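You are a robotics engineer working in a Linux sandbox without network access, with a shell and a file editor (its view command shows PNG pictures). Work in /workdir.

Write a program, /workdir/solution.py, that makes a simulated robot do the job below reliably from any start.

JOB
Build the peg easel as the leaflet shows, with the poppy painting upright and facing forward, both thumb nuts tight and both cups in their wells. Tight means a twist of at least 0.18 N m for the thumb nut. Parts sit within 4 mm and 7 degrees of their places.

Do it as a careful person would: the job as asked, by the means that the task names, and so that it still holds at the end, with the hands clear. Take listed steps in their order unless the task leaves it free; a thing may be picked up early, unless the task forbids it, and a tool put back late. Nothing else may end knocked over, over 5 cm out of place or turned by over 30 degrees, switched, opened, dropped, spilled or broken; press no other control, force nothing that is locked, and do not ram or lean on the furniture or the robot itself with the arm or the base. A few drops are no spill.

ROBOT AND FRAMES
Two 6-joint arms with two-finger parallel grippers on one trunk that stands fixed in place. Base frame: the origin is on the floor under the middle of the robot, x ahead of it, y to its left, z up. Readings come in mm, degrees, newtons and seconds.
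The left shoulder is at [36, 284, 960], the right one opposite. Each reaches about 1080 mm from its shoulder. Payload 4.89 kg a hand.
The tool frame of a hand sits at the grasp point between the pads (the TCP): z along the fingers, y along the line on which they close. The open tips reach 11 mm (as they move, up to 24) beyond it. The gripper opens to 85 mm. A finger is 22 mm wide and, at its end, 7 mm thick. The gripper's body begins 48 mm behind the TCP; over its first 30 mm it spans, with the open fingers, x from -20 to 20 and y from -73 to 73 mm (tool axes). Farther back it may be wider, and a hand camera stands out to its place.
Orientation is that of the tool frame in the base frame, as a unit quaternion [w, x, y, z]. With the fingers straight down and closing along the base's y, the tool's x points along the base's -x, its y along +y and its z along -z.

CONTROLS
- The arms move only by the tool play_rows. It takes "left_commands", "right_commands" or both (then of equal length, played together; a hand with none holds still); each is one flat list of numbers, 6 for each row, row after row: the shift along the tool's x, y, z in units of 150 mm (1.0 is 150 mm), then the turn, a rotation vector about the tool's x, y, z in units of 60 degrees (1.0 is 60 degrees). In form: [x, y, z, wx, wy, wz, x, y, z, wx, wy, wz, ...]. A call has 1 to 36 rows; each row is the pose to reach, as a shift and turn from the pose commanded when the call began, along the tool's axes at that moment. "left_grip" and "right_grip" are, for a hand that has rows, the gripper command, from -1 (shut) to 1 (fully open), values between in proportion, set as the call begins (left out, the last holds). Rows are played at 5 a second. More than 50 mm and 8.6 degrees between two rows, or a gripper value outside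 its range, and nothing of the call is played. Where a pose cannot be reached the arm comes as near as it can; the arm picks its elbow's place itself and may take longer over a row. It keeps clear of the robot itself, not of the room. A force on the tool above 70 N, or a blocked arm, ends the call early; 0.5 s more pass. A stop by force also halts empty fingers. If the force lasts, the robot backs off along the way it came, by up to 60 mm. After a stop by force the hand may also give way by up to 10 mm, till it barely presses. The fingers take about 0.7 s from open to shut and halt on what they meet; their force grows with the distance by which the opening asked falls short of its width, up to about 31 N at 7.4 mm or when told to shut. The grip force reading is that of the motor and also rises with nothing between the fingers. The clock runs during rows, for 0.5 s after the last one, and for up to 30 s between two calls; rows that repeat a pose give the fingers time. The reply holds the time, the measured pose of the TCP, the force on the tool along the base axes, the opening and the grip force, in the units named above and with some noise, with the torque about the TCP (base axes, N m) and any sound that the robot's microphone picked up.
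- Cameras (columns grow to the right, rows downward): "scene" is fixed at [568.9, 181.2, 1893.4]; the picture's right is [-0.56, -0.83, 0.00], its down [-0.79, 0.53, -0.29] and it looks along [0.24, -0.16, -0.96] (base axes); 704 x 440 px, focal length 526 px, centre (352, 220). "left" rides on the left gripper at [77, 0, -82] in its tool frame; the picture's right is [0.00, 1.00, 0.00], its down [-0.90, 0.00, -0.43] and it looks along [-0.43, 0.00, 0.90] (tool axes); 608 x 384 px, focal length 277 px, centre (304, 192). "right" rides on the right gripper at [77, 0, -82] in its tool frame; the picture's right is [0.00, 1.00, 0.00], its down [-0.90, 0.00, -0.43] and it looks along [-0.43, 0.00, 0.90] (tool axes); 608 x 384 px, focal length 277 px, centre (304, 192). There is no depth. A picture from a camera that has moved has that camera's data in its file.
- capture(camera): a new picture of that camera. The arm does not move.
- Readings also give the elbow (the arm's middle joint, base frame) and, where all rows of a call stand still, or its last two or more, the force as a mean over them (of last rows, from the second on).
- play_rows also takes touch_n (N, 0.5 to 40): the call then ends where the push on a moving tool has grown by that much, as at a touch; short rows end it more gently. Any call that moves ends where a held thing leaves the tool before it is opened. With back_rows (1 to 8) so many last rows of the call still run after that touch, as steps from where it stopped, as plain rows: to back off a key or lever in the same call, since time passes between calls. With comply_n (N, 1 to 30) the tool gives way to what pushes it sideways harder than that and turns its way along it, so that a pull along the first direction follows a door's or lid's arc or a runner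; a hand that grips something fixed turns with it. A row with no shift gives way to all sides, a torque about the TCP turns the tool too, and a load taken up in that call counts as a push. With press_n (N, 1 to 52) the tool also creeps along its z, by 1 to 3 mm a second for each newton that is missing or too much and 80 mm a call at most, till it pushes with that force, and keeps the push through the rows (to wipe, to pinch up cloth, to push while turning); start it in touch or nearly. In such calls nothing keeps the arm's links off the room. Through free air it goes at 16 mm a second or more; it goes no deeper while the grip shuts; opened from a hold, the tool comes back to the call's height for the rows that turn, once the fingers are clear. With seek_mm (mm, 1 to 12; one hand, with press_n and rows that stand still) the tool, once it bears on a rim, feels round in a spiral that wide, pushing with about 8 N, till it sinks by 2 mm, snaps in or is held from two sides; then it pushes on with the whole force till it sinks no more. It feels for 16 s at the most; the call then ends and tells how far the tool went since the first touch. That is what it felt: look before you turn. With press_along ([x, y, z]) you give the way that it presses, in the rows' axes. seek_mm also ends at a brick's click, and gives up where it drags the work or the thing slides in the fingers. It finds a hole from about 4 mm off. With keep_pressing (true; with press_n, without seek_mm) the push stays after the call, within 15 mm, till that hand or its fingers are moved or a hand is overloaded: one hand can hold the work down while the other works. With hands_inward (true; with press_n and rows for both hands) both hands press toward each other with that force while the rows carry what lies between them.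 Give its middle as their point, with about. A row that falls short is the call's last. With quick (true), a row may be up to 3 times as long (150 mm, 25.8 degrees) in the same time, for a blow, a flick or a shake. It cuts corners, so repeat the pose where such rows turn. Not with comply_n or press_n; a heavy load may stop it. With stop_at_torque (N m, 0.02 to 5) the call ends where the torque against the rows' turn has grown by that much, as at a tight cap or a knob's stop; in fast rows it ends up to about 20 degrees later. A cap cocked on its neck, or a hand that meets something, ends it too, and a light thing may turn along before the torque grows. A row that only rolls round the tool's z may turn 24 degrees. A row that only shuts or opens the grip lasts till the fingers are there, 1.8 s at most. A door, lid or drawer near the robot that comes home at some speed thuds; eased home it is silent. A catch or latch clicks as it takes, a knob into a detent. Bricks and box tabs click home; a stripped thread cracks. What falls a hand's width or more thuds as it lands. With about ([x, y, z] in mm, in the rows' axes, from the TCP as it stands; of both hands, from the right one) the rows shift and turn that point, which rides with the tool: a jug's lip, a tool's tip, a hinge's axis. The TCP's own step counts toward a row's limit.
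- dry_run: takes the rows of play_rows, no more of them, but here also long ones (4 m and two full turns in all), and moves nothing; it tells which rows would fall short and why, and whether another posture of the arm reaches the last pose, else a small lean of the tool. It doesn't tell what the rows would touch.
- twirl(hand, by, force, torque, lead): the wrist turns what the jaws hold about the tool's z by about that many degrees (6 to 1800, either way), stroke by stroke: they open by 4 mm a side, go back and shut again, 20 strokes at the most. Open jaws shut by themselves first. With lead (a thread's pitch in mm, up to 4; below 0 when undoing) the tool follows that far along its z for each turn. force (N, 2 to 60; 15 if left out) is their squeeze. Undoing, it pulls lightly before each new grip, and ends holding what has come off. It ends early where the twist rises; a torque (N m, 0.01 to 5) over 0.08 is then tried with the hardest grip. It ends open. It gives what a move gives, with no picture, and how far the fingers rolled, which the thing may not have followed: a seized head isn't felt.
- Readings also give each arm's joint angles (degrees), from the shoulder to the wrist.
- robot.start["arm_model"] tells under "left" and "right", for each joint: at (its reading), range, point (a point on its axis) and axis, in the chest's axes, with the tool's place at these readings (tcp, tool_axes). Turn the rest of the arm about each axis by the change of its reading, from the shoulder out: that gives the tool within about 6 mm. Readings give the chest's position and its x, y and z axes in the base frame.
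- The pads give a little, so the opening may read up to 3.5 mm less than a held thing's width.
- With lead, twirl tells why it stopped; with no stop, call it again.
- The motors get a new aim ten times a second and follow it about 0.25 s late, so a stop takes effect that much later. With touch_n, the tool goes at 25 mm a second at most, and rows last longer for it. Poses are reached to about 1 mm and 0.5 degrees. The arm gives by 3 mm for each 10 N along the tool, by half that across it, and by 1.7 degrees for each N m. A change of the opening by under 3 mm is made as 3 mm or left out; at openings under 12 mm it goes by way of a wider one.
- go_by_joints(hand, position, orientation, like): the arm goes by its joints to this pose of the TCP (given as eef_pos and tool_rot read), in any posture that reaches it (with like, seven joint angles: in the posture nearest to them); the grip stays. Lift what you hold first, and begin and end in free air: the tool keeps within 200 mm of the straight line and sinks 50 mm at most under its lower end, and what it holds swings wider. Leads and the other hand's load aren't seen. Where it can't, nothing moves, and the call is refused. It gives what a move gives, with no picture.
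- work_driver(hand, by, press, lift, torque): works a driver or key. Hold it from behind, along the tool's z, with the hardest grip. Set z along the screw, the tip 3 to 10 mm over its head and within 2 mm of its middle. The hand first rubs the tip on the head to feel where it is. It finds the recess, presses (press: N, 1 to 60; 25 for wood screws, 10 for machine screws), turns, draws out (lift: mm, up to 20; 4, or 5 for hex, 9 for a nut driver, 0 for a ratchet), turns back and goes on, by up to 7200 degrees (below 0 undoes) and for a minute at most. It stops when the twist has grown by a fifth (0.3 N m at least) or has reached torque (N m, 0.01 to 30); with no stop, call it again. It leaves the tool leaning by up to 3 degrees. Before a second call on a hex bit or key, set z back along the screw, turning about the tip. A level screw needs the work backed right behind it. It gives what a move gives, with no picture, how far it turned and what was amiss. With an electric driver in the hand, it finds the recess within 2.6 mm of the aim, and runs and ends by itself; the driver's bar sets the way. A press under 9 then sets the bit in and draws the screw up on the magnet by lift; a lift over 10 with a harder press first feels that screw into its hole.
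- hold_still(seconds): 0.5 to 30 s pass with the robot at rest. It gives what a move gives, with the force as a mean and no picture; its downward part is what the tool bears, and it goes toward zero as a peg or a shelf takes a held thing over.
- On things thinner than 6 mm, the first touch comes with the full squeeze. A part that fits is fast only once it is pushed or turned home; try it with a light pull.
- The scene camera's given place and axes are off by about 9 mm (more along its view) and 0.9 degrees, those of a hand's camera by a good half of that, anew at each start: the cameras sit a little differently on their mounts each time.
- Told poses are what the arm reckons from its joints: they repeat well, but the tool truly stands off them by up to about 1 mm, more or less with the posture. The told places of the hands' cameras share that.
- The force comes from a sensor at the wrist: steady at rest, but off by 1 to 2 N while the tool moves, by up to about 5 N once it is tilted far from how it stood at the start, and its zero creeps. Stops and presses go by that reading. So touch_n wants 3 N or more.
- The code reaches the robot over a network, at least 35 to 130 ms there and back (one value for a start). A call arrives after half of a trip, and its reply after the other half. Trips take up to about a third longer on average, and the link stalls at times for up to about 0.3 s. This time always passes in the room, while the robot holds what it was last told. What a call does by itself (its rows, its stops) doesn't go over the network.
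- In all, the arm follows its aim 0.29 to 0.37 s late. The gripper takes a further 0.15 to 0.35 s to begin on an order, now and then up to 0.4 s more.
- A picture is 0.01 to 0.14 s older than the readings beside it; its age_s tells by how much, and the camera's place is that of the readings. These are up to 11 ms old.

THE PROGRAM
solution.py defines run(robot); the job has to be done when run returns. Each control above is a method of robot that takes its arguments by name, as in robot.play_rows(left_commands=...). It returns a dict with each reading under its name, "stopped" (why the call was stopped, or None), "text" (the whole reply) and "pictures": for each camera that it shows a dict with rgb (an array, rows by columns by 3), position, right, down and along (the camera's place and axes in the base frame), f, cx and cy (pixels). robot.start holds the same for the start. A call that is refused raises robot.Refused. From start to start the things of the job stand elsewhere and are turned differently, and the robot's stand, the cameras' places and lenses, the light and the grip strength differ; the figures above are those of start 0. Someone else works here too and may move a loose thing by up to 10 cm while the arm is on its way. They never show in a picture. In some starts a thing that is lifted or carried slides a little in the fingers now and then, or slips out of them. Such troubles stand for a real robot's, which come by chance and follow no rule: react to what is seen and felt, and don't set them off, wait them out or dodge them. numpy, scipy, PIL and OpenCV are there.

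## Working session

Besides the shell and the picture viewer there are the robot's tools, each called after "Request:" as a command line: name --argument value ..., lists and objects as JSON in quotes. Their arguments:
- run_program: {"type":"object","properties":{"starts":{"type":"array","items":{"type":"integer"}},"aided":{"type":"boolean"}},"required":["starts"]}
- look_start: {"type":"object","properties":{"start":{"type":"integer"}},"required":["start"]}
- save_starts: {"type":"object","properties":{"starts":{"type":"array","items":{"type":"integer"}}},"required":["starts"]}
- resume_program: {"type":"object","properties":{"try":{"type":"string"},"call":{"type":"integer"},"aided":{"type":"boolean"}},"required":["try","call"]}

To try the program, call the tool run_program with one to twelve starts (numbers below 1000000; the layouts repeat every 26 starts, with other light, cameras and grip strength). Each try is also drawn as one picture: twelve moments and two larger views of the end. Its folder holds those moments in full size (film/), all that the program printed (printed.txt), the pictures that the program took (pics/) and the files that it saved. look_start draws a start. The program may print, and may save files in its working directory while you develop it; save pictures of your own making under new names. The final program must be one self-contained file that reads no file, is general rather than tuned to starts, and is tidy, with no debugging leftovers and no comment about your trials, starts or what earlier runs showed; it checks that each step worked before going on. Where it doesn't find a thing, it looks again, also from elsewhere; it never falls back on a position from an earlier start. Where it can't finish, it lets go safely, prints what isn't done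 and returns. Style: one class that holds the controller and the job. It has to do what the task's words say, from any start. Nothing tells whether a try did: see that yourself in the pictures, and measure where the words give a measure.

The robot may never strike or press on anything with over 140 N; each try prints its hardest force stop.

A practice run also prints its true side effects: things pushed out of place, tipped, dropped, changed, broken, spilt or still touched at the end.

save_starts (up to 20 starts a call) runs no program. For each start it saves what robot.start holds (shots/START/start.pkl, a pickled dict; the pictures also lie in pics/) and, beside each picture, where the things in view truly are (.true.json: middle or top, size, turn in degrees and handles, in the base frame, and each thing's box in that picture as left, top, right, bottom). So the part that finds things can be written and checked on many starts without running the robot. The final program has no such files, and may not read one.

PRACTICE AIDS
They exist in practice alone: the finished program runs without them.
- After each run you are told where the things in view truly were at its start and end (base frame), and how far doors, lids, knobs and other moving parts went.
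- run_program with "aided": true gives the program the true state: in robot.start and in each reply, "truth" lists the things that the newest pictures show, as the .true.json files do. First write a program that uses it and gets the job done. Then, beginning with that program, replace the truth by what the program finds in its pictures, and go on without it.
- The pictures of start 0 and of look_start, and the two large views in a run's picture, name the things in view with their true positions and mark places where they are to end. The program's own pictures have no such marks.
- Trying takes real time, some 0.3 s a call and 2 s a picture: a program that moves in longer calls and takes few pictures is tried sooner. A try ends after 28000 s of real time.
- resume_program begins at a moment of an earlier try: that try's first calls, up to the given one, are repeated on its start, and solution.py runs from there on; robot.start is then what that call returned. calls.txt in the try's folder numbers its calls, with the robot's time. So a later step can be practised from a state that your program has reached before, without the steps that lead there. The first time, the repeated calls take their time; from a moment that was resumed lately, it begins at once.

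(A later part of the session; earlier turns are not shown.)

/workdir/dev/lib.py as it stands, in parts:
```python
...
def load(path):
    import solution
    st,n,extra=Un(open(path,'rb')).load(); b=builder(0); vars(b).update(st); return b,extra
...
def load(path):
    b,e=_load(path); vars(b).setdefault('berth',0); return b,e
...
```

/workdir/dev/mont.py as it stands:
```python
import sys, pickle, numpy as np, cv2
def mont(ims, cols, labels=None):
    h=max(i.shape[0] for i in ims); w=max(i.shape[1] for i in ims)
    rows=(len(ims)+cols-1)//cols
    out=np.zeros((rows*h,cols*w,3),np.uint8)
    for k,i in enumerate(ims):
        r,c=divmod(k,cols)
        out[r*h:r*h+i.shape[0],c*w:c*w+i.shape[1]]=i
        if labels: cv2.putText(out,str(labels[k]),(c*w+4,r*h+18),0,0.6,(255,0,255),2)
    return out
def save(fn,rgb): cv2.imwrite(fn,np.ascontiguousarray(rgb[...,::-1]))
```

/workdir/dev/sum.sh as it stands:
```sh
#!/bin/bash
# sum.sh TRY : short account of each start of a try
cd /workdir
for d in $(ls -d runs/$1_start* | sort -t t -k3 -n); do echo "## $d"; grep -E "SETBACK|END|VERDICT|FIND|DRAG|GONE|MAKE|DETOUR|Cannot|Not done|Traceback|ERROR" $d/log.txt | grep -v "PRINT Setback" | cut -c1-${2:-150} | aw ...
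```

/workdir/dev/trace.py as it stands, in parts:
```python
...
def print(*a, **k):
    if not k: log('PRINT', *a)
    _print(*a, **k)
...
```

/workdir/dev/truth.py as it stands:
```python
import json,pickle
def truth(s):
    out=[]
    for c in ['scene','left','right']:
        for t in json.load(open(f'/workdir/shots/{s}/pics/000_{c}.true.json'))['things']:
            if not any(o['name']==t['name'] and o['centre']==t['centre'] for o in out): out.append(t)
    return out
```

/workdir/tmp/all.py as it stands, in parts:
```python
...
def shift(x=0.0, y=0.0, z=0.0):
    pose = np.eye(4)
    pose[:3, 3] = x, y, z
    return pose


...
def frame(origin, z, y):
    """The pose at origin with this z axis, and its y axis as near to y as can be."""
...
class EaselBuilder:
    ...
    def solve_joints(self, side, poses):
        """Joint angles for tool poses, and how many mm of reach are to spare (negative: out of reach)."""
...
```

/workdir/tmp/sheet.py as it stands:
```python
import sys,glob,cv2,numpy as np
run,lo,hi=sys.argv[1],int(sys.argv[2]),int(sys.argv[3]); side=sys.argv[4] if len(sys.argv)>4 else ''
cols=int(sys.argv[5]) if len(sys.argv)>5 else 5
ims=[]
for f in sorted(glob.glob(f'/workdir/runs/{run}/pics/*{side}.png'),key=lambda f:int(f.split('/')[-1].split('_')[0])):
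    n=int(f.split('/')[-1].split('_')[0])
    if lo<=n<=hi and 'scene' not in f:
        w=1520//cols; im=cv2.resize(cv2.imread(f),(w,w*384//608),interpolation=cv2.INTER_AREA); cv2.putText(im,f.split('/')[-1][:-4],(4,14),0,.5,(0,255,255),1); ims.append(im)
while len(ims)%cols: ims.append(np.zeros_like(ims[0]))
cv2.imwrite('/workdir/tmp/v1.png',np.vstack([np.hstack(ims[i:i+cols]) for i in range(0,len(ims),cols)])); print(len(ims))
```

Request:
run_program --starts '[5011,2020,2021,2022,2023,2024,2025,2026,2027,2028,2029,2030]' --aided true

```text
start 5011: the program ran to its end; ended at 1855 s after 861 calls; force stops 0; side effects: none; picture: runs/065_start5011/film.png
truly, at the start (base frame, mm): easel base middle [907.0, -18.0, 770.0], turned -88.0 degrees; easel upright middle [863.0, 205.0, 754.0], turned -90.0 degrees; easel peg middle [719.0, 312.0, 754.0], turned 68.0 degrees; dipper cup middle [701.0, 252.0, 759.0], turned -58.0 degrees; easel upright middle [863.0, 149.0, 754.0], turned -90.0 degrees; easel peg middle [950.0, 374.0, 754.0], turned -13.0 degrees; dipper cup middle [704.0, -225.0, 758.0], turned 159.0 degrees; canvas ledge middle [867.0, -209.0, 760.0], turned -5.0 degrees; poppy field painting middle [852.0, -393.0, 811.0], turned 175.0 degrees; top canvas holder middle [824.0, -300.0, 757.0], turned -177.0 degrees; head rail middle [897.0, 256.0, 754.0], turned 176.0 degrees; thumb nut middle [873.0, 308.0, 753.0], turned -81.0 degrees; thumb nut middle [754.0, 383.0, 747.0], turned 119.0 degrees; ledge parts board middle [860.0, -298.0, 753.0], turned -95.0 degrees
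truly, at the end (base frame, mm): easel base middle [800.0, -8.0, 770.0], turned 88.0 degrees; easel upright middle [767.0, 52.0, 892.0], turned 88.0 degrees; dipper cup middle [880.0, 33.0, 775.0], turned 19.0 degrees; easel upright middle [763.0, -67.0, 892.0], turned 88.0 degrees; dipper cup middle [877.0, -56.0, 775.0], turned 89.0 degrees; canvas ledge middle [787.0, -8.0, 838.0], turned 88.0 degrees; poppy field painting middle [778.0, -8.0, 908.0], turned 88.0 degrees; top canvas holder middle [759.0, -7.0, 973.0], turned 88.0 degrees; head rail middle [740.0, -7.0, 1002.0], turned 88.0 degrees; thumb nut middle [737.0, -66.0, 1017.0], turned 145.0 degrees; thumb nut middle [740.0, 53.0, 1017.0], turned 21.0 degrees
Setback: the fingers met something on their way to the peg.
The easel is built.

start 2020: the program ran to its end; ended at 2082 s after 933 calls; force stops 0; side effects: none; picture: runs/065_start2020/film.png
truly, at the start (base frame, mm): easel base middle [929.0, -140.0, 770.0], turned 7.0 degrees; easel upright middle [913.0, 105.0, 754.0], turned -90.0 degrees; easel peg middle [771.0, 232.0, 754.0], turned 118.0 degrees; dipper cup middle [764.0, 165.0, 761.0], turned 94.0 degrees; easel upright middle [913.0, 49.0, 754.0], turned -90.0 degrees; easel peg middle [926.0, 210.0, 754.0], turned 174.0 degrees; dipper cup middle [802.0, -384.0, 761.0], turned -114.0 degrees; canvas ledge middle [910.0, -316.0, 760.0], turned 0.0 degrees; poppy field painting middle [910.0, -500.0, 811.0], turned 180.0 degrees; top canvas holder middle [955.0, -406.0, 757.0], turned 0.0 degrees; head rail middle [950.0, 165.0, 754.0], turned 0.0 degrees; thumb nut middle [787.0, 290.0, 747.0], turned 28.0 degrees; thumb nut middle [850.0, 237.0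, 753.0], turned 79.0 degrees; ledge parts board middle [910.0, -405.0, 753.0], turned -90.0 degrees
truly, at the end (base frame, mm): easel base middle [829.0, -114.0, 770.0], turned 76.0 degrees; easel upright middle [809.0, -48.0, 892.0], turned 75.0 degrees; dipper cup middle [916.0, -89.0, 775.0], turned -176.0 degrees; easel upright middle [781.0, -165.0, 892.0], turned 75.0 degrees; dipper cup middle [895.0, -177.0, 775.0], turned 7.0 degrees; canvas ledge middle [817.0, -111.0, 838.0], turned 77.0 degrees; poppy field painting middle [809.0, -110.0, 908.0], turned 77.0 degrees; top canvas holder middle [790.0, -105.0, 973.0], turned 76.0 degrees; head rail middle [771.0, -101.0, 1002.0], turned -103.0 degrees; thumb nut middle [784.0, -42.0, 1017.0], turned -164.0 degrees; thumb nut middle [756.0, -159.0, 1017.0], turned -11.0 degrees
Setback: the base is no longer where it was.
The easel is built.

start 2021: the program ran to its end; ended at 1923 s after 890 calls; force stops 0; side effects: none; picture: runs/065_start2021/film.png
truly, at the start (base frame, mm): easel base middle [907.0, -18.0, 770.0], turned -88.0 degrees; easel upright middle [863.0, 205.0, 754.0], turned -90.0 degrees; easel peg middle [719.0, 312.0, 754.0], turned 68.0 degrees; dipper cup middle [701.0, 252.0, 759.0], turned -58.0 degrees; easel upright middle [863.0, 149.0, 754.0], turned -90.0 degrees; easel peg middle [950.0, 374.0, 754.0], turned -13.0 degrees; dipper cup middle [704.0, -225.0, 758.0], turned 159.0 degrees; canvas ledge middle [867.0, -209.0, 760.0], turned -5.0 degrees; poppy field painting middle [852.0, -393.0, 811.0], turned 175.0 degrees; top canvas holder middle [824.0, -300.0, 757.0], turned -177.0 degrees; head rail middle [897.0, 256.0, 754.0],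 turned 176.0 degrees; thumb nut middle [873.0, 308.0, 753.0], turned -81.0 degrees; thumb nut middle [754.0, 383.0, 747.0], turned 119.0 degrees; ledge parts board middle [860.0, -298.0, 753.0], turned -95.0 degrees
truly, at the end (base frame, mm): easel base middle [801.0, -6.0, 770.0], turned 89.0 degrees; easel upright middle [767.0, 54.0, 892.0], turned 88.0 degrees; dipper cup middle [880.0, 37.0, 775.0], turned 18.0 degrees; easel upright middle [764.0, -65.0, 892.0], turned 88.0 degrees; dipper cup middle [878.0, -53.0, 775.0], turned 88.0 degrees; canvas ledge middle [787.0, -6.0, 838.0], turned 89.0 degrees; poppy field painting middle [779.0, -7.0, 908.0], turned 89.0 degrees; top canvas holder middle [759.0, -5.0, 973.0], turned 89.0 degrees; head rail middle [740.0, -5.0, 1002.0], turned 89.0 degrees; thumb nut middle [738.0, -65.0, 1017.0], turned 146.0 degrees; thumb nut middle [740.0, 55.0, 1017.0], turned 15.0 degrees
The easel is built.

start 2022: the program ran to its end; ended at 1938 s after 896 calls; force stops 0; side effects: none; picture: runs/065_start2022/film.png
truly, at the start (base frame, mm): easel base middle [817.0, 32.0, 770.0], turned -93.0 degrees; easel upright middle [813.0, 255.0, 754.0], turned -90.0 degrees; easel peg middle [775.0, 439.0, 762.0], turned 178.0 degrees; dipper cup middle [695.0, 327.0, 761.0], turned -64.0 degrees; easel upright middle [813.0, 199.0, 754.0], turned -90.0 degrees; easel peg middle [843.0, 362.0, 754.0], turned 33.0 degrees; dipper cup middle [650.0, -325.0, 759.0], turned 133.0 degrees; canvas ledge middle [810.0, -166.0, 760.0], turned 0.0 degrees; poppy field painting middle [810.0, -350.0, 811.0], turned 180.0 degrees; top canvas holder middle [855.0, -256.0, 757.0], turned 0.0 degrees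; head rail middle [850.0, 315.0, 754.0], turned 0.0 degrees; thumb nut middle [728.0, 432.0, 750.0], turned -176.0 degrees; thumb nut middle [915.0, 455.0, 747.0], turned 34.0 degrees; ledge parts board middle [810.0, -255.0, 753.0], turned -90.0 degrees; upright parts board middle [810.0, 295.0, 758.0], turned -90.0 degrees
truly, at the end (base frame, mm): easel base middle [757.0, 45.0, 770.0], turned 93.0 degrees; easel upright middle [720.0, 104.0, 892.0], turned 92.0 degrees; dipper cup middle [834.0, 94.0, 775.0], turned -1.0 degrees; easel upright middle [725.0, -16.0, 892.0], turned 92.0 degrees; dipper cup middle [837.0, 4.0, 775.0], turned 77.0 degrees; canvas ledge middle [745.0, 44.0, 838.0], turned 93.0 degrees; poppy field painting middle [736.0, 44.0, 908.0], turned 92.0 degrees; top canvas holder middle [716.0, 43.0, 973.0], turned 93.0 degrees; head rail middle [698.0, 42.0, 1002.0], turned -87.0 degrees; thumb nut middle [694.0, 102.0, 1017.0], turned -4.0 degrees; thumb nut middle [699.0, -17.0, 1017.0], turned -19.0 degrees
The easel is built.

start 2023: the program ran to its end; ended at 1827 s after 916 calls; force stops 0; side effects: none; picture: runs/065_start2023/film.png
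truly, at the start (base frame, mm): easel base middle [900.0, 28.0, 770.0], turned -91.0 degrees; easel upright middle [870.0, 253.0, 754.0], turned -90.0 degrees; easel peg middle [976.0, 414.0, 754.0], turned -107.0 degrees; dipper cup middle [705.0, 341.0, 758.0], turned 23.0 degrees; easel upright middle [869.0, 197.0, 754.0], turned -90.0 degrees; easel peg middle [855.0, 419.0, 754.0], turned 80.0 degrees; dipper cup middle [704.0, -317.0, 759.0], turned -32.0 degrees; canvas ledge middle [859.0, -150.0, 760.0], turned 1.0 degrees; poppy field painting middle [864.0, -334.0, 811.0], turned -179.0 degrees; top canvas holder middle [907.0, -239.0, 757.0], turned 1.0 degrees; head rail middle [907.0, 312.0, 754.0], turned 0.0 degrees; thumb nut middle [917.0, 354.0, 753.0], turned -80.0 degrees; thumb nut middle [778.0, 357.0, 753.0], turned 108.0 degrees; ledge parts board middle [862.0, -239.0, 753.0], turned -89.0 degrees
truly, at the end (base frame, mm): easel base middle [799.0, 42.0, 770.0], turned 93.0 degrees; easel upright middle [760.0, 100.0, 892.0], turned 93.0 degrees; dipper cup middle [705.0, 340.0, 758.0], turned 22.0 degrees; easel upright middle [766.0, -20.0, 892.0], turned 93.0 degrees; dipper cup middle [704.0, -317.0, 759.0], turned -32.0 degrees; canvas ledge middle [786.0, 41.0, 838.0], turned 93.0 degrees; poppy field painting middle [895.0, -196.0, 773.0], turned 176.0 degrees; top canvas holder middle [906.0, -240.0, 757.0], turned 1.0 degrees; head rail middle [907.0, 311.0, 754.0], turned 0.0 degrees; thumb nut middle [916.0, 353.0, 753.0], turned -79.0 degrees; thumb nut middle [778.0, 356.0, 753.0], turned 108.0 degrees
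Setback: the right arm was stopped: stopped in row 7 (right hand): the held thing left the tool; the commanded pose is now the measured one.
Setback: the painting cannot be found.
Setback: the painting cannot be found.
Setback: the painting cannot be found.
Setback: the painting cannot be found.
Setback: the painting cannot be found.
Setback: the painting cannot be found.
Setback: the painting cannot be found.
Cannot go on: too many setbacks.
Not done: painting, holder, rail, nut, nut, cup, cup

start 2024: the program ran to its end; ended at 2084 s after 981 calls; force stops 0; side effects: none; picture: runs/065_start2024/film.png
truly, at the start (base frame, mm): easel base middle [835.0, -72.0, 770.0], turned -93.0 degrees; easel upright middle [813.0, 155.0, 754.0], turned -90.0 degrees; easel peg middle [779.0, 334.0, 762.0], turned 174.0 degrees; dipper cup middle [652.0, 260.0, 759.0], turned 14.0 degrees; easel upright middle [813.0, 99.0, 754.0], turned -90.0 degrees; easel peg middle [905.0, 249.0, 756.0], turned -172.0 degrees; dipper cup middle [661.0, -366.0, 761.0], turned 100.0 degrees; canvas ledge middle [792.0, -260.0, 760.0], turned 3.0 degrees; poppy field painting middle [803.0, -444.0, 811.0], turned -177.0 degrees; top canvas holder middle [842.0, -347.0, 757.0], turned 3.0 degrees; head rail middle [850.0, 215.0, 754.0], turned 0.0 degrees; thumb nut middle [800.0, 264.0, 753.0], turned -52.0 degrees; thumb nut middle [854.0, 344.0, 747.0], turned 162.0 degrees; upright parts board middle [810.0, 195.0, 758.0], turned -90.0 degrees; ledge parts board middle [797.0, -349.0, 753.0], turned -87.0 degrees
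truly, at the end (base frame, mm): easel base middle [757.0, -61.0, 770.0], turned 81.0 degrees; easel upright middle [733.0, 3.0, 892.0], turned 80.0 degrees; dipper cup middle [842.0, -30.0, 775.0], turned 80.0 degrees; easel upright middle [713.0, -115.0, 892.0], turned 80.0 degrees; dipper cup middle [827.0, -118.0, 775.0], turned 42.0 degrees; canvas ledge middle [745.0, -59.0, 838.0], turned 81.0 degrees; poppy field painting middle [736.0, -57.0, 908.0], turned 81.0 degrees; top canvas holder middle [717.0, -55.0, 973.0], turned 81.0 degrees; head rail middle [698.0, -52.0, 1002.0], turned -99.0 degrees; thumb nut middle [688.0, -111.0, 1017.0], turned -161.0 degrees; thumb nut middle [707.0, 8.0, 1017.0], turned -121.0 degrees; ledge parts board middle [797.0, -349.0, 753.0], turned -87.0 degrees
Setback: the upright has left the fingers.
The easel is built.

start 2025: the program ran to its end; ended at 1936 s after 907 calls; force stops 0; side effects: none; picture: runs/065_start2025/film.png
truly, at the start (base frame, mm): easel base middle [882.0, 56.0, 770.0], turned -93.0 degrees; easel upright middle [813.0, 305.0, 754.0], turned -90.0 degrees; easel peg middle [797.0, 482.0, 762.0], turned -36.0 degrees; dipper cup middle [676.0, 370.0, 761.0], turned -21.0 degrees; easel upright middle [813.0, 249.0, 754.0], turned -90.0 degrees; easel peg middle [737.0, 486.0, 762.0], turned 52.0 degrees; dipper cup middle [652.0, -298.0, 759.0], turned 146.0 degrees; canvas ledge middle [810.0, -116.0, 760.0], turned 0.0 degrees; poppy field painting middle [810.0, -300.0, 811.0], turned -180.0 degrees; top canvas holder middle [841.0, -232.0, 757.0], turned 5.0 degrees; head rail middle [845.0, 346.0, 754.0], turned -1.0 degrees; thumb nut middle [889.0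, 397.0, 753.0], turned -51.0 degrees; thumb nut middle [809.0, 392.0, 753.0], turned 8.0 degrees; ledge parts board middle [810.0, -205.0, 753.0], turned -90.0 degrees; upright parts board middle [810.0, 345.0, 758.0], turned -90.0 degrees
truly, at the end (base frame, mm): easel base middle [759.0, 89.0, 770.0], turned 97.0 degrees; easel upright middle [732.0, 25.0, 892.0], turned 96.0 degrees; dipper cup middle [832.0, 143.0, 775.0], turned 32.0 degrees; easel upright middle [717.0, 144.0, 892.0], turned 97.0 degrees; dipper cup middle [843.0, 53.0, 775.0], turned 80.0 degrees; canvas ledge middle [746.0, 87.0, 838.0], turned 97.0 degrees; poppy field painting middle [738.0, 86.0, 908.0], turned 97.0 degrees; top canvas holder middle [719.0, 83.0, 973.0], turned 97.0 degrees; head rail middle [700.0, 81.0, 1002.0], turned -83.0 degrees; thumb nut middle [691.0, 140.0, 1017.0], turned 120.0 degrees; thumb nut middle [706.0, 22.0, 1017.0], turned -88.0 degrees
The easel is built.

start 2026: the program ran to its end; ended at 2080 s after 959 calls; force stops 0; side effects: none; picture: runs/065_start2026/film.png
truly, at the start (base frame, mm): easel base middle [874.0, -24.0, 770.0], turned -90.0 degrees; easel upright middle [863.0, 205.0, 754.0], turned -90.0 degrees; easel peg middle [732.0, 317.0, 754.0], turned 84.0 degrees; dipper cup middle [755.0, 270.0, 761.0], turned -90.0 degrees; easel upright middle [863.0, 149.0, 754.0], turned -90.0 degrees; easel peg middle [851.0, 301.0, 754.0], turned -122.0 degrees; dipper cup middle [746.0, -327.0, 761.0], turned -73.0 degrees; canvas ledge middle [860.0, -209.0, 760.0], turned -1.0 degrees; poppy field painting middle [856.0, -393.0, 811.0], turned 179.0 degrees; top canvas holder middle [904.0, -300.0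, 757.0], turned -1.0 degrees; head rail middle [900.0, 265.0, 754.0], turned 0.0 degrees; thumb nut middle [906.0, 381.0, 750.0], turned 111.0 degrees; thumb nut middle [798.0, 390.0, 747.0], turned 82.0 degrees; ledge parts board middle [859.0, -298.0, 753.0], turned -91.0 degrees
truly, at the end (base frame, mm): easel base middle [801.0, -10.0, 770.0], turned 88.0 degrees; easel upright middle [768.0, 51.0, 892.0], turned 87.0 degrees; easel peg middle [784.0, -70.0, 815.0], turned 89.0 degrees; dipper cup middle [882.0, 32.0, 775.0], turned 174.0 degrees; easel upright middle [763.0, -69.0, 892.0], turned 87.0 degrees; easel peg middle [789.0, 51.0, 815.0], turned 89.0 degrees; dipper cup middle [877.0, -59.0, 775.0], turned 28.0 degrees; canvas ledge middle [788.0, -10.0, 838.0], turned 88.0 degrees; poppy field painting middle [779.0, -10.0, 908.0], turned 87.0 degrees; top canvas holder middle [760.0, -9.0, 973.0], turned 87.0 degrees; head rail middle [741.0, -7.0, 1002.0], turned -92.0 degrees; thumb nut middle [743.0, 52.0, 1017.0], turned 91.0 degrees; thumb nut middle [738.0, -68.0, 1017.0], turned 63.0 degrees
Setback: the ledge has left the fingers.
Setback: the left arm was stopped: stopped in row 6 (left hand): the held thing left the tool; the commanded pose is now the measured one.
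The easel is built.

start 2027: the program ran to its end; ended at 2009 s after 974 calls; force stops 0; side effects: none; picture: runs/065_start2027/film.png
truly, at the start (base frame, mm): easel base middle [818.0, -19.0, 770.0], turned -90.0 degrees; easel upright middle [813.0, 205.0, 754.0], turned -90.0 degrees; easel peg middle [843.0, 303.0, 754.0], turned 38.0 degrees; dipper cup middle [705.0, 270.0, 761.0], turned -90.0 degrees; easel upright middle [813.0, 149.0, 754.0], turned -90.0 degrees; easel peg middle [752.0, 304.0, 754.0], turned -22.0 degrees; dipper cup middle [721.0, -333.0, 761.0], turned -97.0 degrees; canvas ledge middle [834.0, -210.0, 760.0], turned -4.0 degrees; poppy field painting middle [812.0, -395.0, 811.0], turned 177.0 degrees; top canvas holder middle [862.0, -304.0, 757.0], turned -3.0 degrees; head rail middle [850.0, 265.0, 754.0], turned 0.0 degrees; thumb nut middle [713.0, 395.0, 747.0], turned -164.0 degrees; thumb nut middle [655.0, 321.0, 751.0], turned -98.0 degrees; ledge parts board middle [817.0, -300.0, 753.0], turned -93.0 degrees; upright parts board middle [810.0, 245.0, 758.0], turned -90.0 degrees
truly, at the end (base frame, mm): easel base middle [760.0, -5.0, 770.0], turned 87.0 degrees; easel upright middle [727.0, 57.0, 892.0], turned 86.0 degrees; dipper cup middle [840.0, 36.0, 775.0], turned 163.0 degrees; easel upright middle [721.0, -63.0, 892.0], turned 87.0 degrees; dipper cup middle [836.0, -53.0, 775.0], turned -114.0 degrees; canvas ledge middle [746.0, -4.0, 838.0], turned 87.0 degrees; poppy field painting middle [737.0, -4.0, 908.0], turned 87.0 degrees; top canvas holder middle [718.0, -2.0, 973.0], turned 87.0 degrees; head rail middle [700.0, -1.0, 1002.0], turned -93.0 degrees;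 thumb nut middle [695.0, -62.0, 1017.0], turned -2.0 degrees; thumb nut middle [701.0, 58.0, 1017.0], turned 150.0 degrees
The easel is built.

start 2028: the program ran to its end; ended at 1831 s after 872 calls; force stops 0; side effects: none; picture: runs/065_start2028/film.png
truly, at the start (base frame, mm): easel base middle [813.0, -14.0, 770.0], turned 0.0 degrees; easel upright middle [863.0, 205.0, 754.0], turned -90.0 degrees; easel peg middle [776.0, 379.0, 762.0], turned 1.0 degrees; dipper cup middle [703.0, 284.0, 759.0], turned 102.0 degrees; easel upright middle [863.0, 149.0, 754.0], turned -90.0 degrees; easel peg middle [819.0, 416.0, 748.0], turned 96.0 degrees; dipper cup middle [699.0, -348.0, 759.0], turned 149.0 degrees; canvas ledge middle [861.0, -203.0, 760.0], turned -1.0 degrees; poppy field painting middle [857.0, -387.0, 811.0], turned 179.0 degrees; top canvas holder middle [904.0, -294.0, 757.0], turned -1.0 degrees; head rail middle [900.0, 265.0, 754.0], turned 0.0 degrees; thumb nut middle [947.0, 404.0, 747.0], turned 102.0 degrees; thumb nut middle [882.0, 384.0, 747.0], turned 45.0 degrees; ledge parts board middle [859.0, -292.0, 753.0], turned -91.0 degrees; upright parts board middle [860.0, 245.0, 758.0], turned -90.0 degrees
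truly, at the end (base frame, mm): easel base middle [798.0, -8.0, 770.0], turned 87.0 degrees; easel upright middle [766.0, 54.0, 892.0], turned 87.0 degrees; dipper cup middle [880.0, 32.0, 775.0], turned 178.0 degrees; easel upright middle [760.0, -66.0, 892.0], turned 87.0 degrees; dipper cup middle [874.0, -57.0, 775.0], turned 88.0 degrees; canvas ledge middle [785.0, -8.0, 838.0], turned 87.0 degrees; poppy field painting middle [776.0, -7.0, 908.0], turned 87.0 degrees; top canvas holder middle [756.0, -6.0, 973.0], turned 87.0 degrees; head rail middle [737.0, -4.0, 1002.0], turned -93.0 degrees; thumb nut middle [733.0, -65.0, 1017.0], turned -63.0 degrees; thumb nut middle [739.0, 55.0, 1017.0], turned -60.0 degrees
Setback: the easel is not where it was.
The easel is built.

start 2029: the program ran to its end; ended at 2003 s after 927 calls; force stops 0; side effects: none; picture: runs/065_start2029/film.png
truly, at the start (base frame, mm): easel base middle [796.0, -116.0, 770.0], turned 6.0 degrees; easel upright middle [813.0, 105.0, 754.0], turned -90.0 degrees; easel peg middle [651.0, 220.0, 749.0], turned 39.0 degrees; dipper cup middle [654.0, 153.0, 760.0], turned 104.0 degrees; easel upright middle [813.0, 49.0, 754.0], turned -90.0 degrees; easel peg middle [872.0, 261.0, 754.0], turned -94.0 degrees; dipper cup middle [658.0, -351.0, 760.0], turned -83.0 degrees; canvas ledge middle [817.0, -304.0, 760.0], turned -4.0 degrees; poppy field painting middle [805.0, -487.0, 811.0], turned 176.0 degrees; top canvas holder middle [856.0, -397.0, 757.0], turned -4.0 degrees; head rail middle [850.0, 165.0, 754.0], turned 0.0 degrees; thumb nut middle [826.0, 219.0, 753.0], turned -23.0 degrees; thumb nut middle [782.0, 289.0, 747.0], turned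 50.0 degrees; ledge parts board middle [812.0, -393.0, 753.0], turned -94.0 degrees; upright parts board middle [810.0, 145.0, 758.0], turned -90.0 degrees
truly, at the end (base frame, mm): easel base middle [759.0, -120.0, 770.0], turned 76.0 degrees; easel upright middle [739.0, -53.0, 892.0], turned 75.0 degrees; dipper cup middle [845.0, -95.0, 775.0], turned 91.0 degrees; easel upright middle [711.0, -170.0, 892.0], turned 75.0 degrees; dipper cup middle [824.0, -182.0, 775.0], turned -152.0 degrees; canvas ledge middle [747.0, -117.0, 838.0], turned 76.0 degrees; poppy field painting middle [738.0, -114.0, 908.0], turned 76.0 degrees; top canvas holder middle [719.0, -110.0, 973.0], turned 76.0 degrees; head rail middle [701.0, -106.0, 1002.0], turned -104.0 degrees; thumb nut middle [686.0, -164.0, 1017.0], turned 29.0 degrees; thumb nut middle [714.0, -47.0, 1017.0], turned 27.0 degrees; ledge parts board middle [812.0, -393.0, 753.0], turned -94.0 degrees
Setback: the ledge is no longer where it was.
The easel is built.

start 2030: the program ran to its end; ended at 1967 s after 874 calls; force stops 0; side effects: none; picture: runs/065_start2030/film.png
truly, at the start (base frame, mm): easel base middle [784.0, -111.0, 770.0], turned 88.0 degrees; easel upright middle [813.0, 105.0, 754.0], turned -90.0 degrees; easel peg middle [750.0, 224.0, 754.0], turned -59.0 degrees; dipper cup middle [679.0, 160.0, 761.0], turned -126.0 degrees; easel upright middle [813.0, 49.0, 754.0], turned -90.0 degrees; easel peg middle [846.0, 296.0, 748.0], turned 56.0 degrees; dipper cup middle [653.0, -292.0, 759.0], turned -169.0 degrees; canvas ledge middle [810.0, -316.0, 760.0], turned 0.0 degrees; poppy field painting middle [810.0, -500.0, 811.0], turned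 180.0 degrees; top canvas holder middle [855.0, -406.0, 757.0], turned 0.0 degrees; head rail middle [804.0, 176.0, 754.0], turned -178.0 degrees; thumb nut middle [902.0, 291.0, 747.0], turned 155.0 degrees; thumb nut middle [745.0, 273.0, 753.0], turned -178.0 degrees; ledge parts board middle [810.0, -405.0, 753.0], turned -90.0 degrees; upright parts board middle [810.0, 145.0, 758.0], turned -90.0 degrees
truly, at the end (base frame, mm): easel base middle [758.0, -118.0, 770.0], turned 76.0 degrees; easel upright middle [739.0, -51.0, 892.0], turned 75.0 degrees; dipper cup middle [845.0, -95.0, 775.0], turned -5.0 degrees; easel upright middle [709.0, -167.0, 892.0], turned 74.0 degrees; dipper cup middle [823.0, -181.0, 775.0], turned 103.0 degrees; canvas ledge middle [745.0, -114.0, 838.0], turned 76.0 degrees; poppy field painting middle [737.0, -112.0, 908.0], turned 76.0 degrees; top canvas holder middle [718.0, -108.0, 973.0], turned 76.0 degrees; head rail middle [700.0, -104.0, 1002.0], turned 76.0 degrees; thumb nut middle [714.0, -45.0, 1017.0], turned -53.0 degrees; thumb nut middle [684.0, -161.0, 1017.0], turned 63.0 degrees; ledge parts board middle [810.0, -405.0, 753.0], turned -90.0 degrees
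The easel is built.
```

```bash
cd /workdir; dev/sum.sh 065 170 8; grep -A14 "=== install painting" runs/065_start2023/log.txt | cut -c1-230 | head -40; ls runs/065_start2023/*.pkl | tail -12
```

```text
## runs/065_start2020
[37] SETBACK in grasp : the base is no longer where it was
[46] FIND AGAIN base [ 927.2  -144.04  772.34] yaw 6.7 tilt 0.0
[271] grasp left peg cost 19.4 open 19.4 tip [ -5.5   0.  -13. ] z [-1.  0. -0.] x [-0.  0.  1.] DETOUR
[594] grasp right nut cost 12.0 open 40 tip [-3.   0.  10.3] z [-0.71  0.   -0.71] x [ 0.71  0.   -0.71] DETOUR
[932] END t 2081.6 real 3212 pics 276
[932] VERDICT OK upr 0.8 | upr 1.5 | peg 1.5 | peg 1.3 | led 0.4 | pai 1.5 | hol 1.5 | rai 1.6 | nut 2.3 | nut 1.3 | cup 0.8 | cup 0.3
## runs/065_start2021
[889] END t 1922.8 real 2961 pics 250
[889] VERDICT OK upr 0.6 | upr 0.9 | peg 0.4 | peg 0.5 | led 1.5 | pai 1.6 | hol 0.9 | rai 2.4 | nut 0.2 | nut 0.3 | cup 0.9 | cup 0.7
## runs/065_start2022
[895] END t 1937.8 real 3024 pics 250
[895] VERDICT OK upr 1.6 | upr 0.8 | peg 1.3 | peg 1.1 | led 0.7 | pai 0.7 | hol 0.4 | rai 0.5 | nut 1.3 | nut 1.9 | cup 0.8 | cup 1.0
## runs/065_start2023
[388] SETBACK in travel : the right arm was stopped: stopped in row 7 (right hand): the held thing left the tool; the commanded pose is now the measured one
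[401] FIND AGAIN painting [ 880.89 -286.02  805.  ] yaw 0.0 tilt 0.0
[466] SETBACK in find_again : the painting cannot be found
[914] PRINT Cannot go on: too many setbacks.
[915] PRINT Not done: painting, holder, rail, nut, nut, cup, cup
[915] END t 1827.4 real 2278 pics 300
[915] VERDICT FAILED upr 0.7 | upr 1.0 | peg 1.6 | peg 0.8 | led 0.7 | painting UNSEEN | holder UNSEEN | rail UNSEEN | nut UNSEEN | nut UNSEEN | cup UNSEEN | cup UNSEEN
## runs/065_start2024
[60] FIND AGAIN cup [652.52 260.3  759.38] yaw -0.0 tilt 19.1
[126] SETBACK in check_hold : the upright has left the fingers
[135] FIND AGAIN upright [812.98  98.33 748.  ] yaw 0.0 tilt 90.0
[265] FIND AGAIN cup [652.53 260.07 759.93] yaw -0.6 tilt 20.1
[271] grasp left peg cost 17.9 open 30 tip [-5.5  0.  -3. ] z [-1.  0. -0.] x [-0.  0.  1.] DETOUR
[486] FIND AGAIN painting [ 802.37 -444.02  810.27] yaw -176.5 tilt 0.2
[789] FIND AGAIN nut [853.22 338.16 742.93] yaw -178.6 tilt 160.9
[980] END t 2083.5 real 3264 pics 275
## runs/065_start2025
[906] END t 1936.2 real 2996 pics 266
[906] VERDICT OK upr 0.4 | upr 0.7 | peg 2.5 | peg 1.0 | led 0.8 | pai 0.7 | hol 1.4 | rai 1.2 | nut 1.0 | nut 1.2 | cup 1.1 | cup 0.6
## runs/065_start2026
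[180] FIND AGAIN peg [851.95 300.84 752.51] yaw -50.4 tilt 90.7
[381] SETBACK in check_hold : the ledge has left the fingers
[394] FIND AGAIN ledge [ 861.46 -207.26  754.5 ] yaw 0.0 tilt 0.0
[852] SETBACK in travel : the left arm was stopped: stopped in row 6 (left hand): the held thing left the tool; the commanded pose is now the measured one
[866] FIND AGAIN cup [808.34 225.94 755.  ] yaw 0.0 tilt 0.0
[882] grasp left cup cost 15.9 open 48 tip [-7.  0. 15.] z [-1.  0. -0.] x [ 0.  0. -1.] DETOUR
[958] END t 2079.4 real 3192 pics 282
[958] VERDICT OK upr 0.3 | upr 0.8 | peg 1.2 | peg 0.7 | led 0.7 | pai 1.1 | hol 0.6 | rai 1.7 | nut 0.9 | nut 1.7 | cup 1.6 | cup 1.0
## runs/065_start2027
[219] grasp left peg cost 26.2 open 22 tip [-5.5  0.  -3. ] z [-1.  0. -0.] x [-0.  0.  1.] DETOUR
[973] END t 2009.4 real 3187 pics 272
[973] VERDICT OK upr 1.0 | upr 0.7 | peg 0.4 | peg 1.0 | led 1.5 | pai 1.8 | hol 1.2 | rai 1.7 | nut 0.4 | nut 0.5 | cup 1.0 | cup 0.8
## runs/065_start2028
[55] FIND AGAIN cup [701.96 282.81 758.5 ] yaw -0.6 tilt 20.7
[675] SETBACK in observe : the easel is not where it was
[871] END t 1830.7 real 2840 pics 264
[871] VERDICT OK upr 0.3 | upr 0.3 | peg 2.1 | peg 2.5 | led 0.9 | pai 0.9 | hol 0.9 | rai 2.6 | nut 0.4 | nut 0.5 | cup 0.1 | cup 1.5
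## runs/065_start2029
[157] FIND AGAIN rail [852.26 163.48 756.19] yaw 179.8 tilt 0.1
[236] FIND AGAIN rail [850.59 164.55 754.85] yaw -0.1 tilt 8.8
[243] FIND AGAIN cup [653.34 153.68 759.64] yaw -0.5 tilt 22.5
[249] grasp left peg cost 16.0 open 58 tip [ 5.  6. -4.] z [ 0.  1. -0.] x [-1.  0. -0.] DETOUR
[382] SETBACK in grasp : the ledge is no longer where it was
[395] FIND AGAIN ledge [ 824.34 -304.15  768.33] yaw -4.6 tilt 5.6
[495] FIND AGAIN cup [ 657.4  -350.9   760.43] yaw -0.3 tilt 23.7
[926] END t 2002.6 real 3147 pics 264
## runs/065_start2030
[873] END t 1966.8 real 2960 pics 252
[873] VERDICT OK upr 0.7 | upr 0.8 | peg 2.2 | peg 0.6 | led 1.3 | pai 1.0 | hol 0.4 | rai 1.1 | nut 0.5 | nut 1.5 | cup 0.4 | cup 1.7
## runs/065_start5011
[224] SETBACK in grasp : the fingers met something on their way to the peg
[860] END t 1854.8 real 2807 pics 256
[860] VERDICT OK upr 1.2 | upr 0.4 | peg 1.2 | peg 1.4 | led 0.7 | pai 1.1 | hol 0.6 | rai 1.8 | nut 0.9 | nut 1.2 | cup 0.3 | cup 1.2
[372] === install painting t 739.3 real 1305
[375]      pegs 745.2 [[60.2, -5.8, 55.4], [-59.9, -4.8, 55.9]]
[378]      pegs 750.3 [[60.2, -5.8, 55.4], [-59.9, -4.8, 55.9]]
[378] inspect right painting [ 863.04 -334.91  809.38] yaw -178.6 tilt 0.2 like 0.46 2
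[378] grasp right painting cost 1.3 open 30 tip [  0.   0. 113.] z [ 0.  0. -1.] x [1. 0. 0.] 
[382]      pegs 759.9 [[60.2, -5.8, 55.4], [-59.9, -4.8, 55.9]]
[382]   last look painting [0.48 0.02 0.84] points 96
[384]     r  {'touch_n': 6} pos [ 864.4 -334.8  883.2] F [-0.6  0.4 -0.1] T [-0.04 -0.1   0.01] gap 30.0  
[385]     r  {'right_grip': -1.0} pos [ 864.3 -334.8  882.9] F [-0.6  0.5  0.1] T [-0.06 -0.14  0.02] gap 16.0  
[387]      pegs 766.0 [[60.2, -5.8, 55.4], [-59.9, -4.8, 55.9]]
[387]   grip like 0.41 change [ 0.62 -0.25  1.5  -0.07  1.74 -0.22]
[388]     r  {} pos [ 881.9 -285.7 1037.4] F [-0.4  0.6 -0.4] T [-0.08 -0.06 -0.01] gap 0.0 stopped in row 7 (right hand): the held thing left the tool 
[388] SETBACK in travel : the right arm was stopped: stopped in row 7 (right hand): the held thing left the tool; the commanded pose is now the measured one
[388] PRINT Setback: the right arm was stopped: stopped in row 7 (right hand): the held thing left the tool; the commanded pose is now the measured one.
[396]      pegs 790.1 [[60.2, -5.8, 55.4], [-59.9, -4.8, 55.9]]
runs/065_start2023/c0150_install.pkl
runs/065_start2023/c0210_install.pkl
runs/065_start2023/c0280_move.pkl
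runs/065_start2023/c0330_install.pkl
runs/065_start2023/c0372_install.pkl
runs/065_start2023/c0388_recover.pkl
runs/065_start2023/c0466_recover.pkl
runs/065_start2023/c0541_recover.pkl
runs/065_start2023/c0619_recover.pkl
runs/065_start2023/c0698_recover.pkl
runs/065_start2023/c0766_recover.pkl
runs/065_start2023/c0844_recover.pkl
```

View /workdir/runs/065_start2023/film.png

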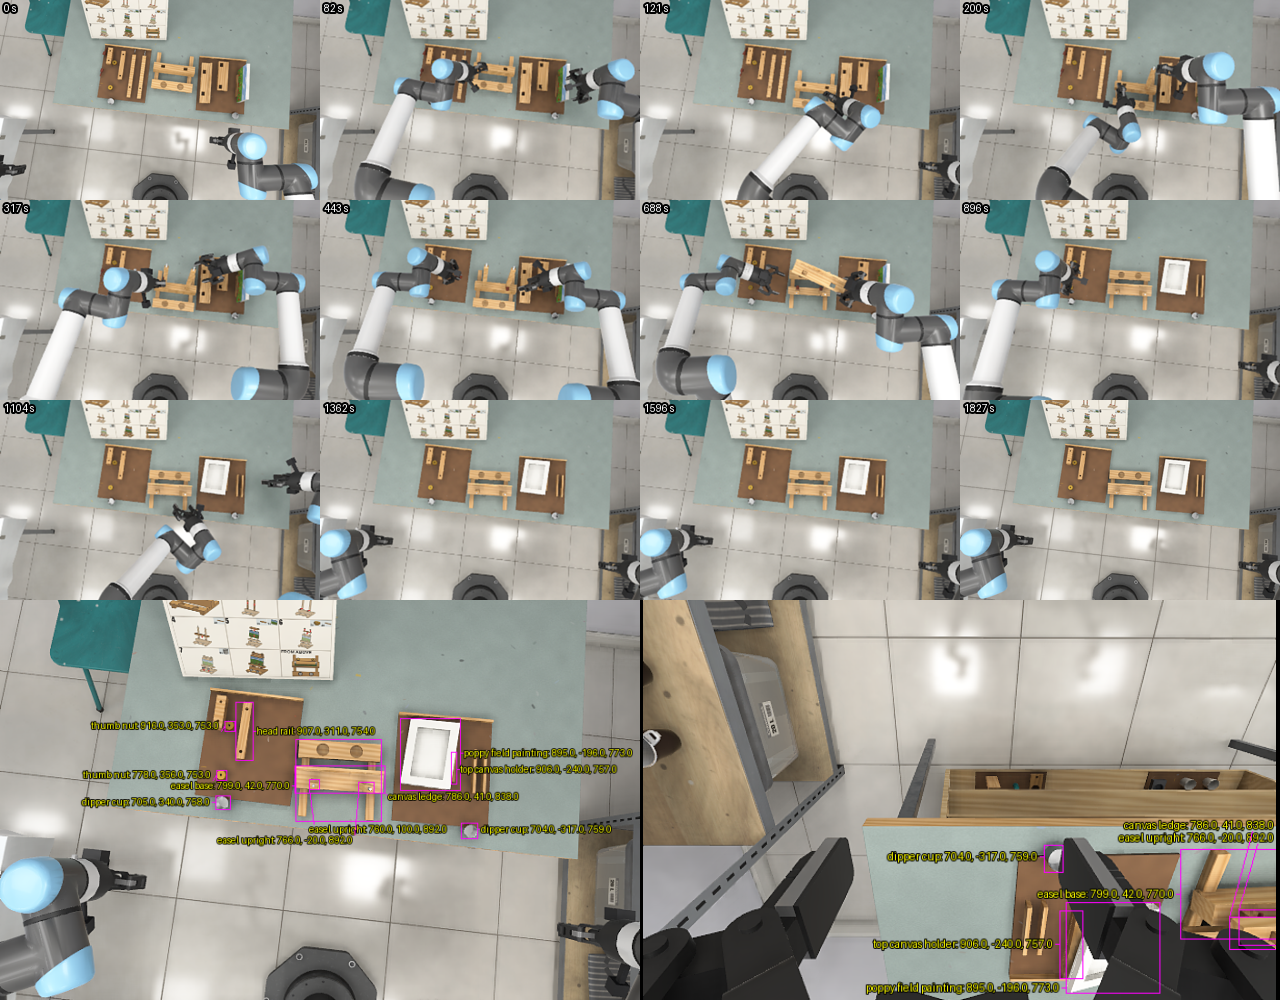

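```bash
cd /workdir; export OMP_NUM_THREADS=1 OPENBLAS_NUM_THREADS=1; cat dev/drop.py; python3 tmp/sheet.py 065_start2023 425 470 "" 4; cat > tmp/a6.py <<'E'
exec(open('/workdir/dev/lib.py').read())
b,_=load('runs/065_start2023/c0388_recover.pkl')
print(b.links['right'])
for near in (610,710):
  for y in (-550,-400,-250,-100,100):
    row=[]
    for yaw in (-60,-45,-30,0,30,45,60):
      best=''
      for up in (1,-1):
        tool=frame([near-32,y,748],[np.cos(np.radians(yaw)),np.sin(np.radians(yaw)),0],[0,0,up])
        j,s=b.solve_joints('right',[tool,tool@shift(z=-60),shift(z=40)@tool])
        best+= ('+' if s.min()>3 else '-')
      row.append(f"{yaw}:{best}{j[1].round().astype(int).tolist()}" if yaw in(0,45) else f"{yaw}:{best}")
    print(near,y,*row)
E
python3 tmp/a6.py
```

```text
# ======== practice: lets go of a carried part on purpose
RNG = np.random.default_rng(0)
def seed(b):
    global RNG
    RNG = np.random.default_rng(int(abs(np.sum(b.robot.start['pictures']['scene']['position']) * 1000)) + SALT)
SALT = 0
WANT = [lambda b, thing: False]
_follow = EaselBuilder.follow
def follow(self, side, way):
    thing = self.held[side]
    if not (thing and WANT[0](self, thing)): return _follow(self, side, way)
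    rows = [p for a, b in zip(way, way[1:]) for p in self.joint_leg(side, a, b, 28)]
    k = int(RNG.integers(1, max(len(rows) - 2, 2)))
    self.play(side, rows[:k]); log('DROP', thing.model.name, 'at', self.middle(thing), 'row', k, 'of', len(rows))
    self.play(side, rows[k:k + 6], min(self.gap(side) + 14, 85)); self.set_gap(side, 0)
    raise Setback('dropped on purpose')
EaselBuilder.follow = follow
TRUE_NAME = {'base': 'easel base', 'upright': 'easel upright', 'ledge': 'canvas ledge', 'holder': 'top canvas holder', 'rail': 'head rail', 'painting': 'poppy field painting', 'peg': 'easel peg', 'nut': 'thumb nut', 'cup': 'dipper cup'}
SEEN = []
wrap('capture', after=lambda b, r, s: SEEN.append((r, b.reading.get('truth', []))) or SEEN.__delitem__(slice(0, -40)))
def true_of(b, thing, since=0):
    others = [b.middle(t) for t in b.all_of(thing.model) if t is not thing]
    for p, T in SEEN[since:][::-1]:
        T = [t for t in T if t['name'] == TRUE_NAME[thing.model.name] and all(length(o - t['centre']) > 8 for o in others)]
        if T: return T[0]
12
namespace(root=array([  60. , -420.2,  960. ]), upper=np.float64(425.0302573258326), fore=np.float64(392.0281366665214), offset=np.float64(134.0068), wrist=np.float64(100.00297945718765), hand=np.float64(241.99001401787223), limits=array([[-170.,  170.],
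       [ -95.,  112.],
       [   2.,  164.],
       [ -66.,  273.],
       [-170.,  170.],
       [-175.,  175.]]))
610 -550 -60:-- -45:-- -30:-- 0:--[-63, 88, 125, -57, 27, -90] 30:-- 45:--[-65, 51, 113, 74, 20, 90] 60:++
610 -400 -60:-- -45:-- -30:-- 0:--[-33, 92, 129, -50, 57, -90] 30:-- 45:--[-54, 49, 129, 88, 9, 90] 60:--
610 -250 -60:-- -45:-- -30:-- 0:--[9, 85, 123, -62, 99, -90] 30:-- 45:--[-34, 83, 119, -68, 11, -90] 60:--
610 -100 -60:-- -45:-- -30:-- 0:--[36, 80, 109, 278, 126, -90] 30:-- 45:--[-5, 82, 117, -71, 40, -90] 60:--
610 100 -60:-- -45:-- -30:-- 0:--[54, 82, 79, 251, 144, -90] 30:++ 45:--[27, 79, 102, 271, 72, -90] 60:++
710 -550 -60:-- -45:-- -30:-- 0:--[-45, 81, 115, -74, 45, -90] 30:-- 45:--[-55, 55, 100, 65, 10, 90] 60:--
710 -400 -60:-- -45:-- -30:-- 0:--[-21, 82, 118, -70, 69, -90] 30:-- 45:--[-43, 79, 99, 268, 2, -90] 60:--
710 -250 -60:-- -45:-- -30:-- 0:--[6, 80, 112, 283, 96, -90] 30:-- 45:--[-25, 79, 106, 275, 20, -90] 60:--
710 -100 -60:-- -45:-- -30:-- 0:++[28, 79, 99, 268, 118, -90] 30:-- 45:--[-4, 79, 104, 273, 41, -90] 60:--
710 100 -60:-- -45:-- -30:-- 0:++[46, 84, 70, 244, 136, -90] 30:++ 45:++[22, 80, 90, 260, 67, -90] 60:++
```

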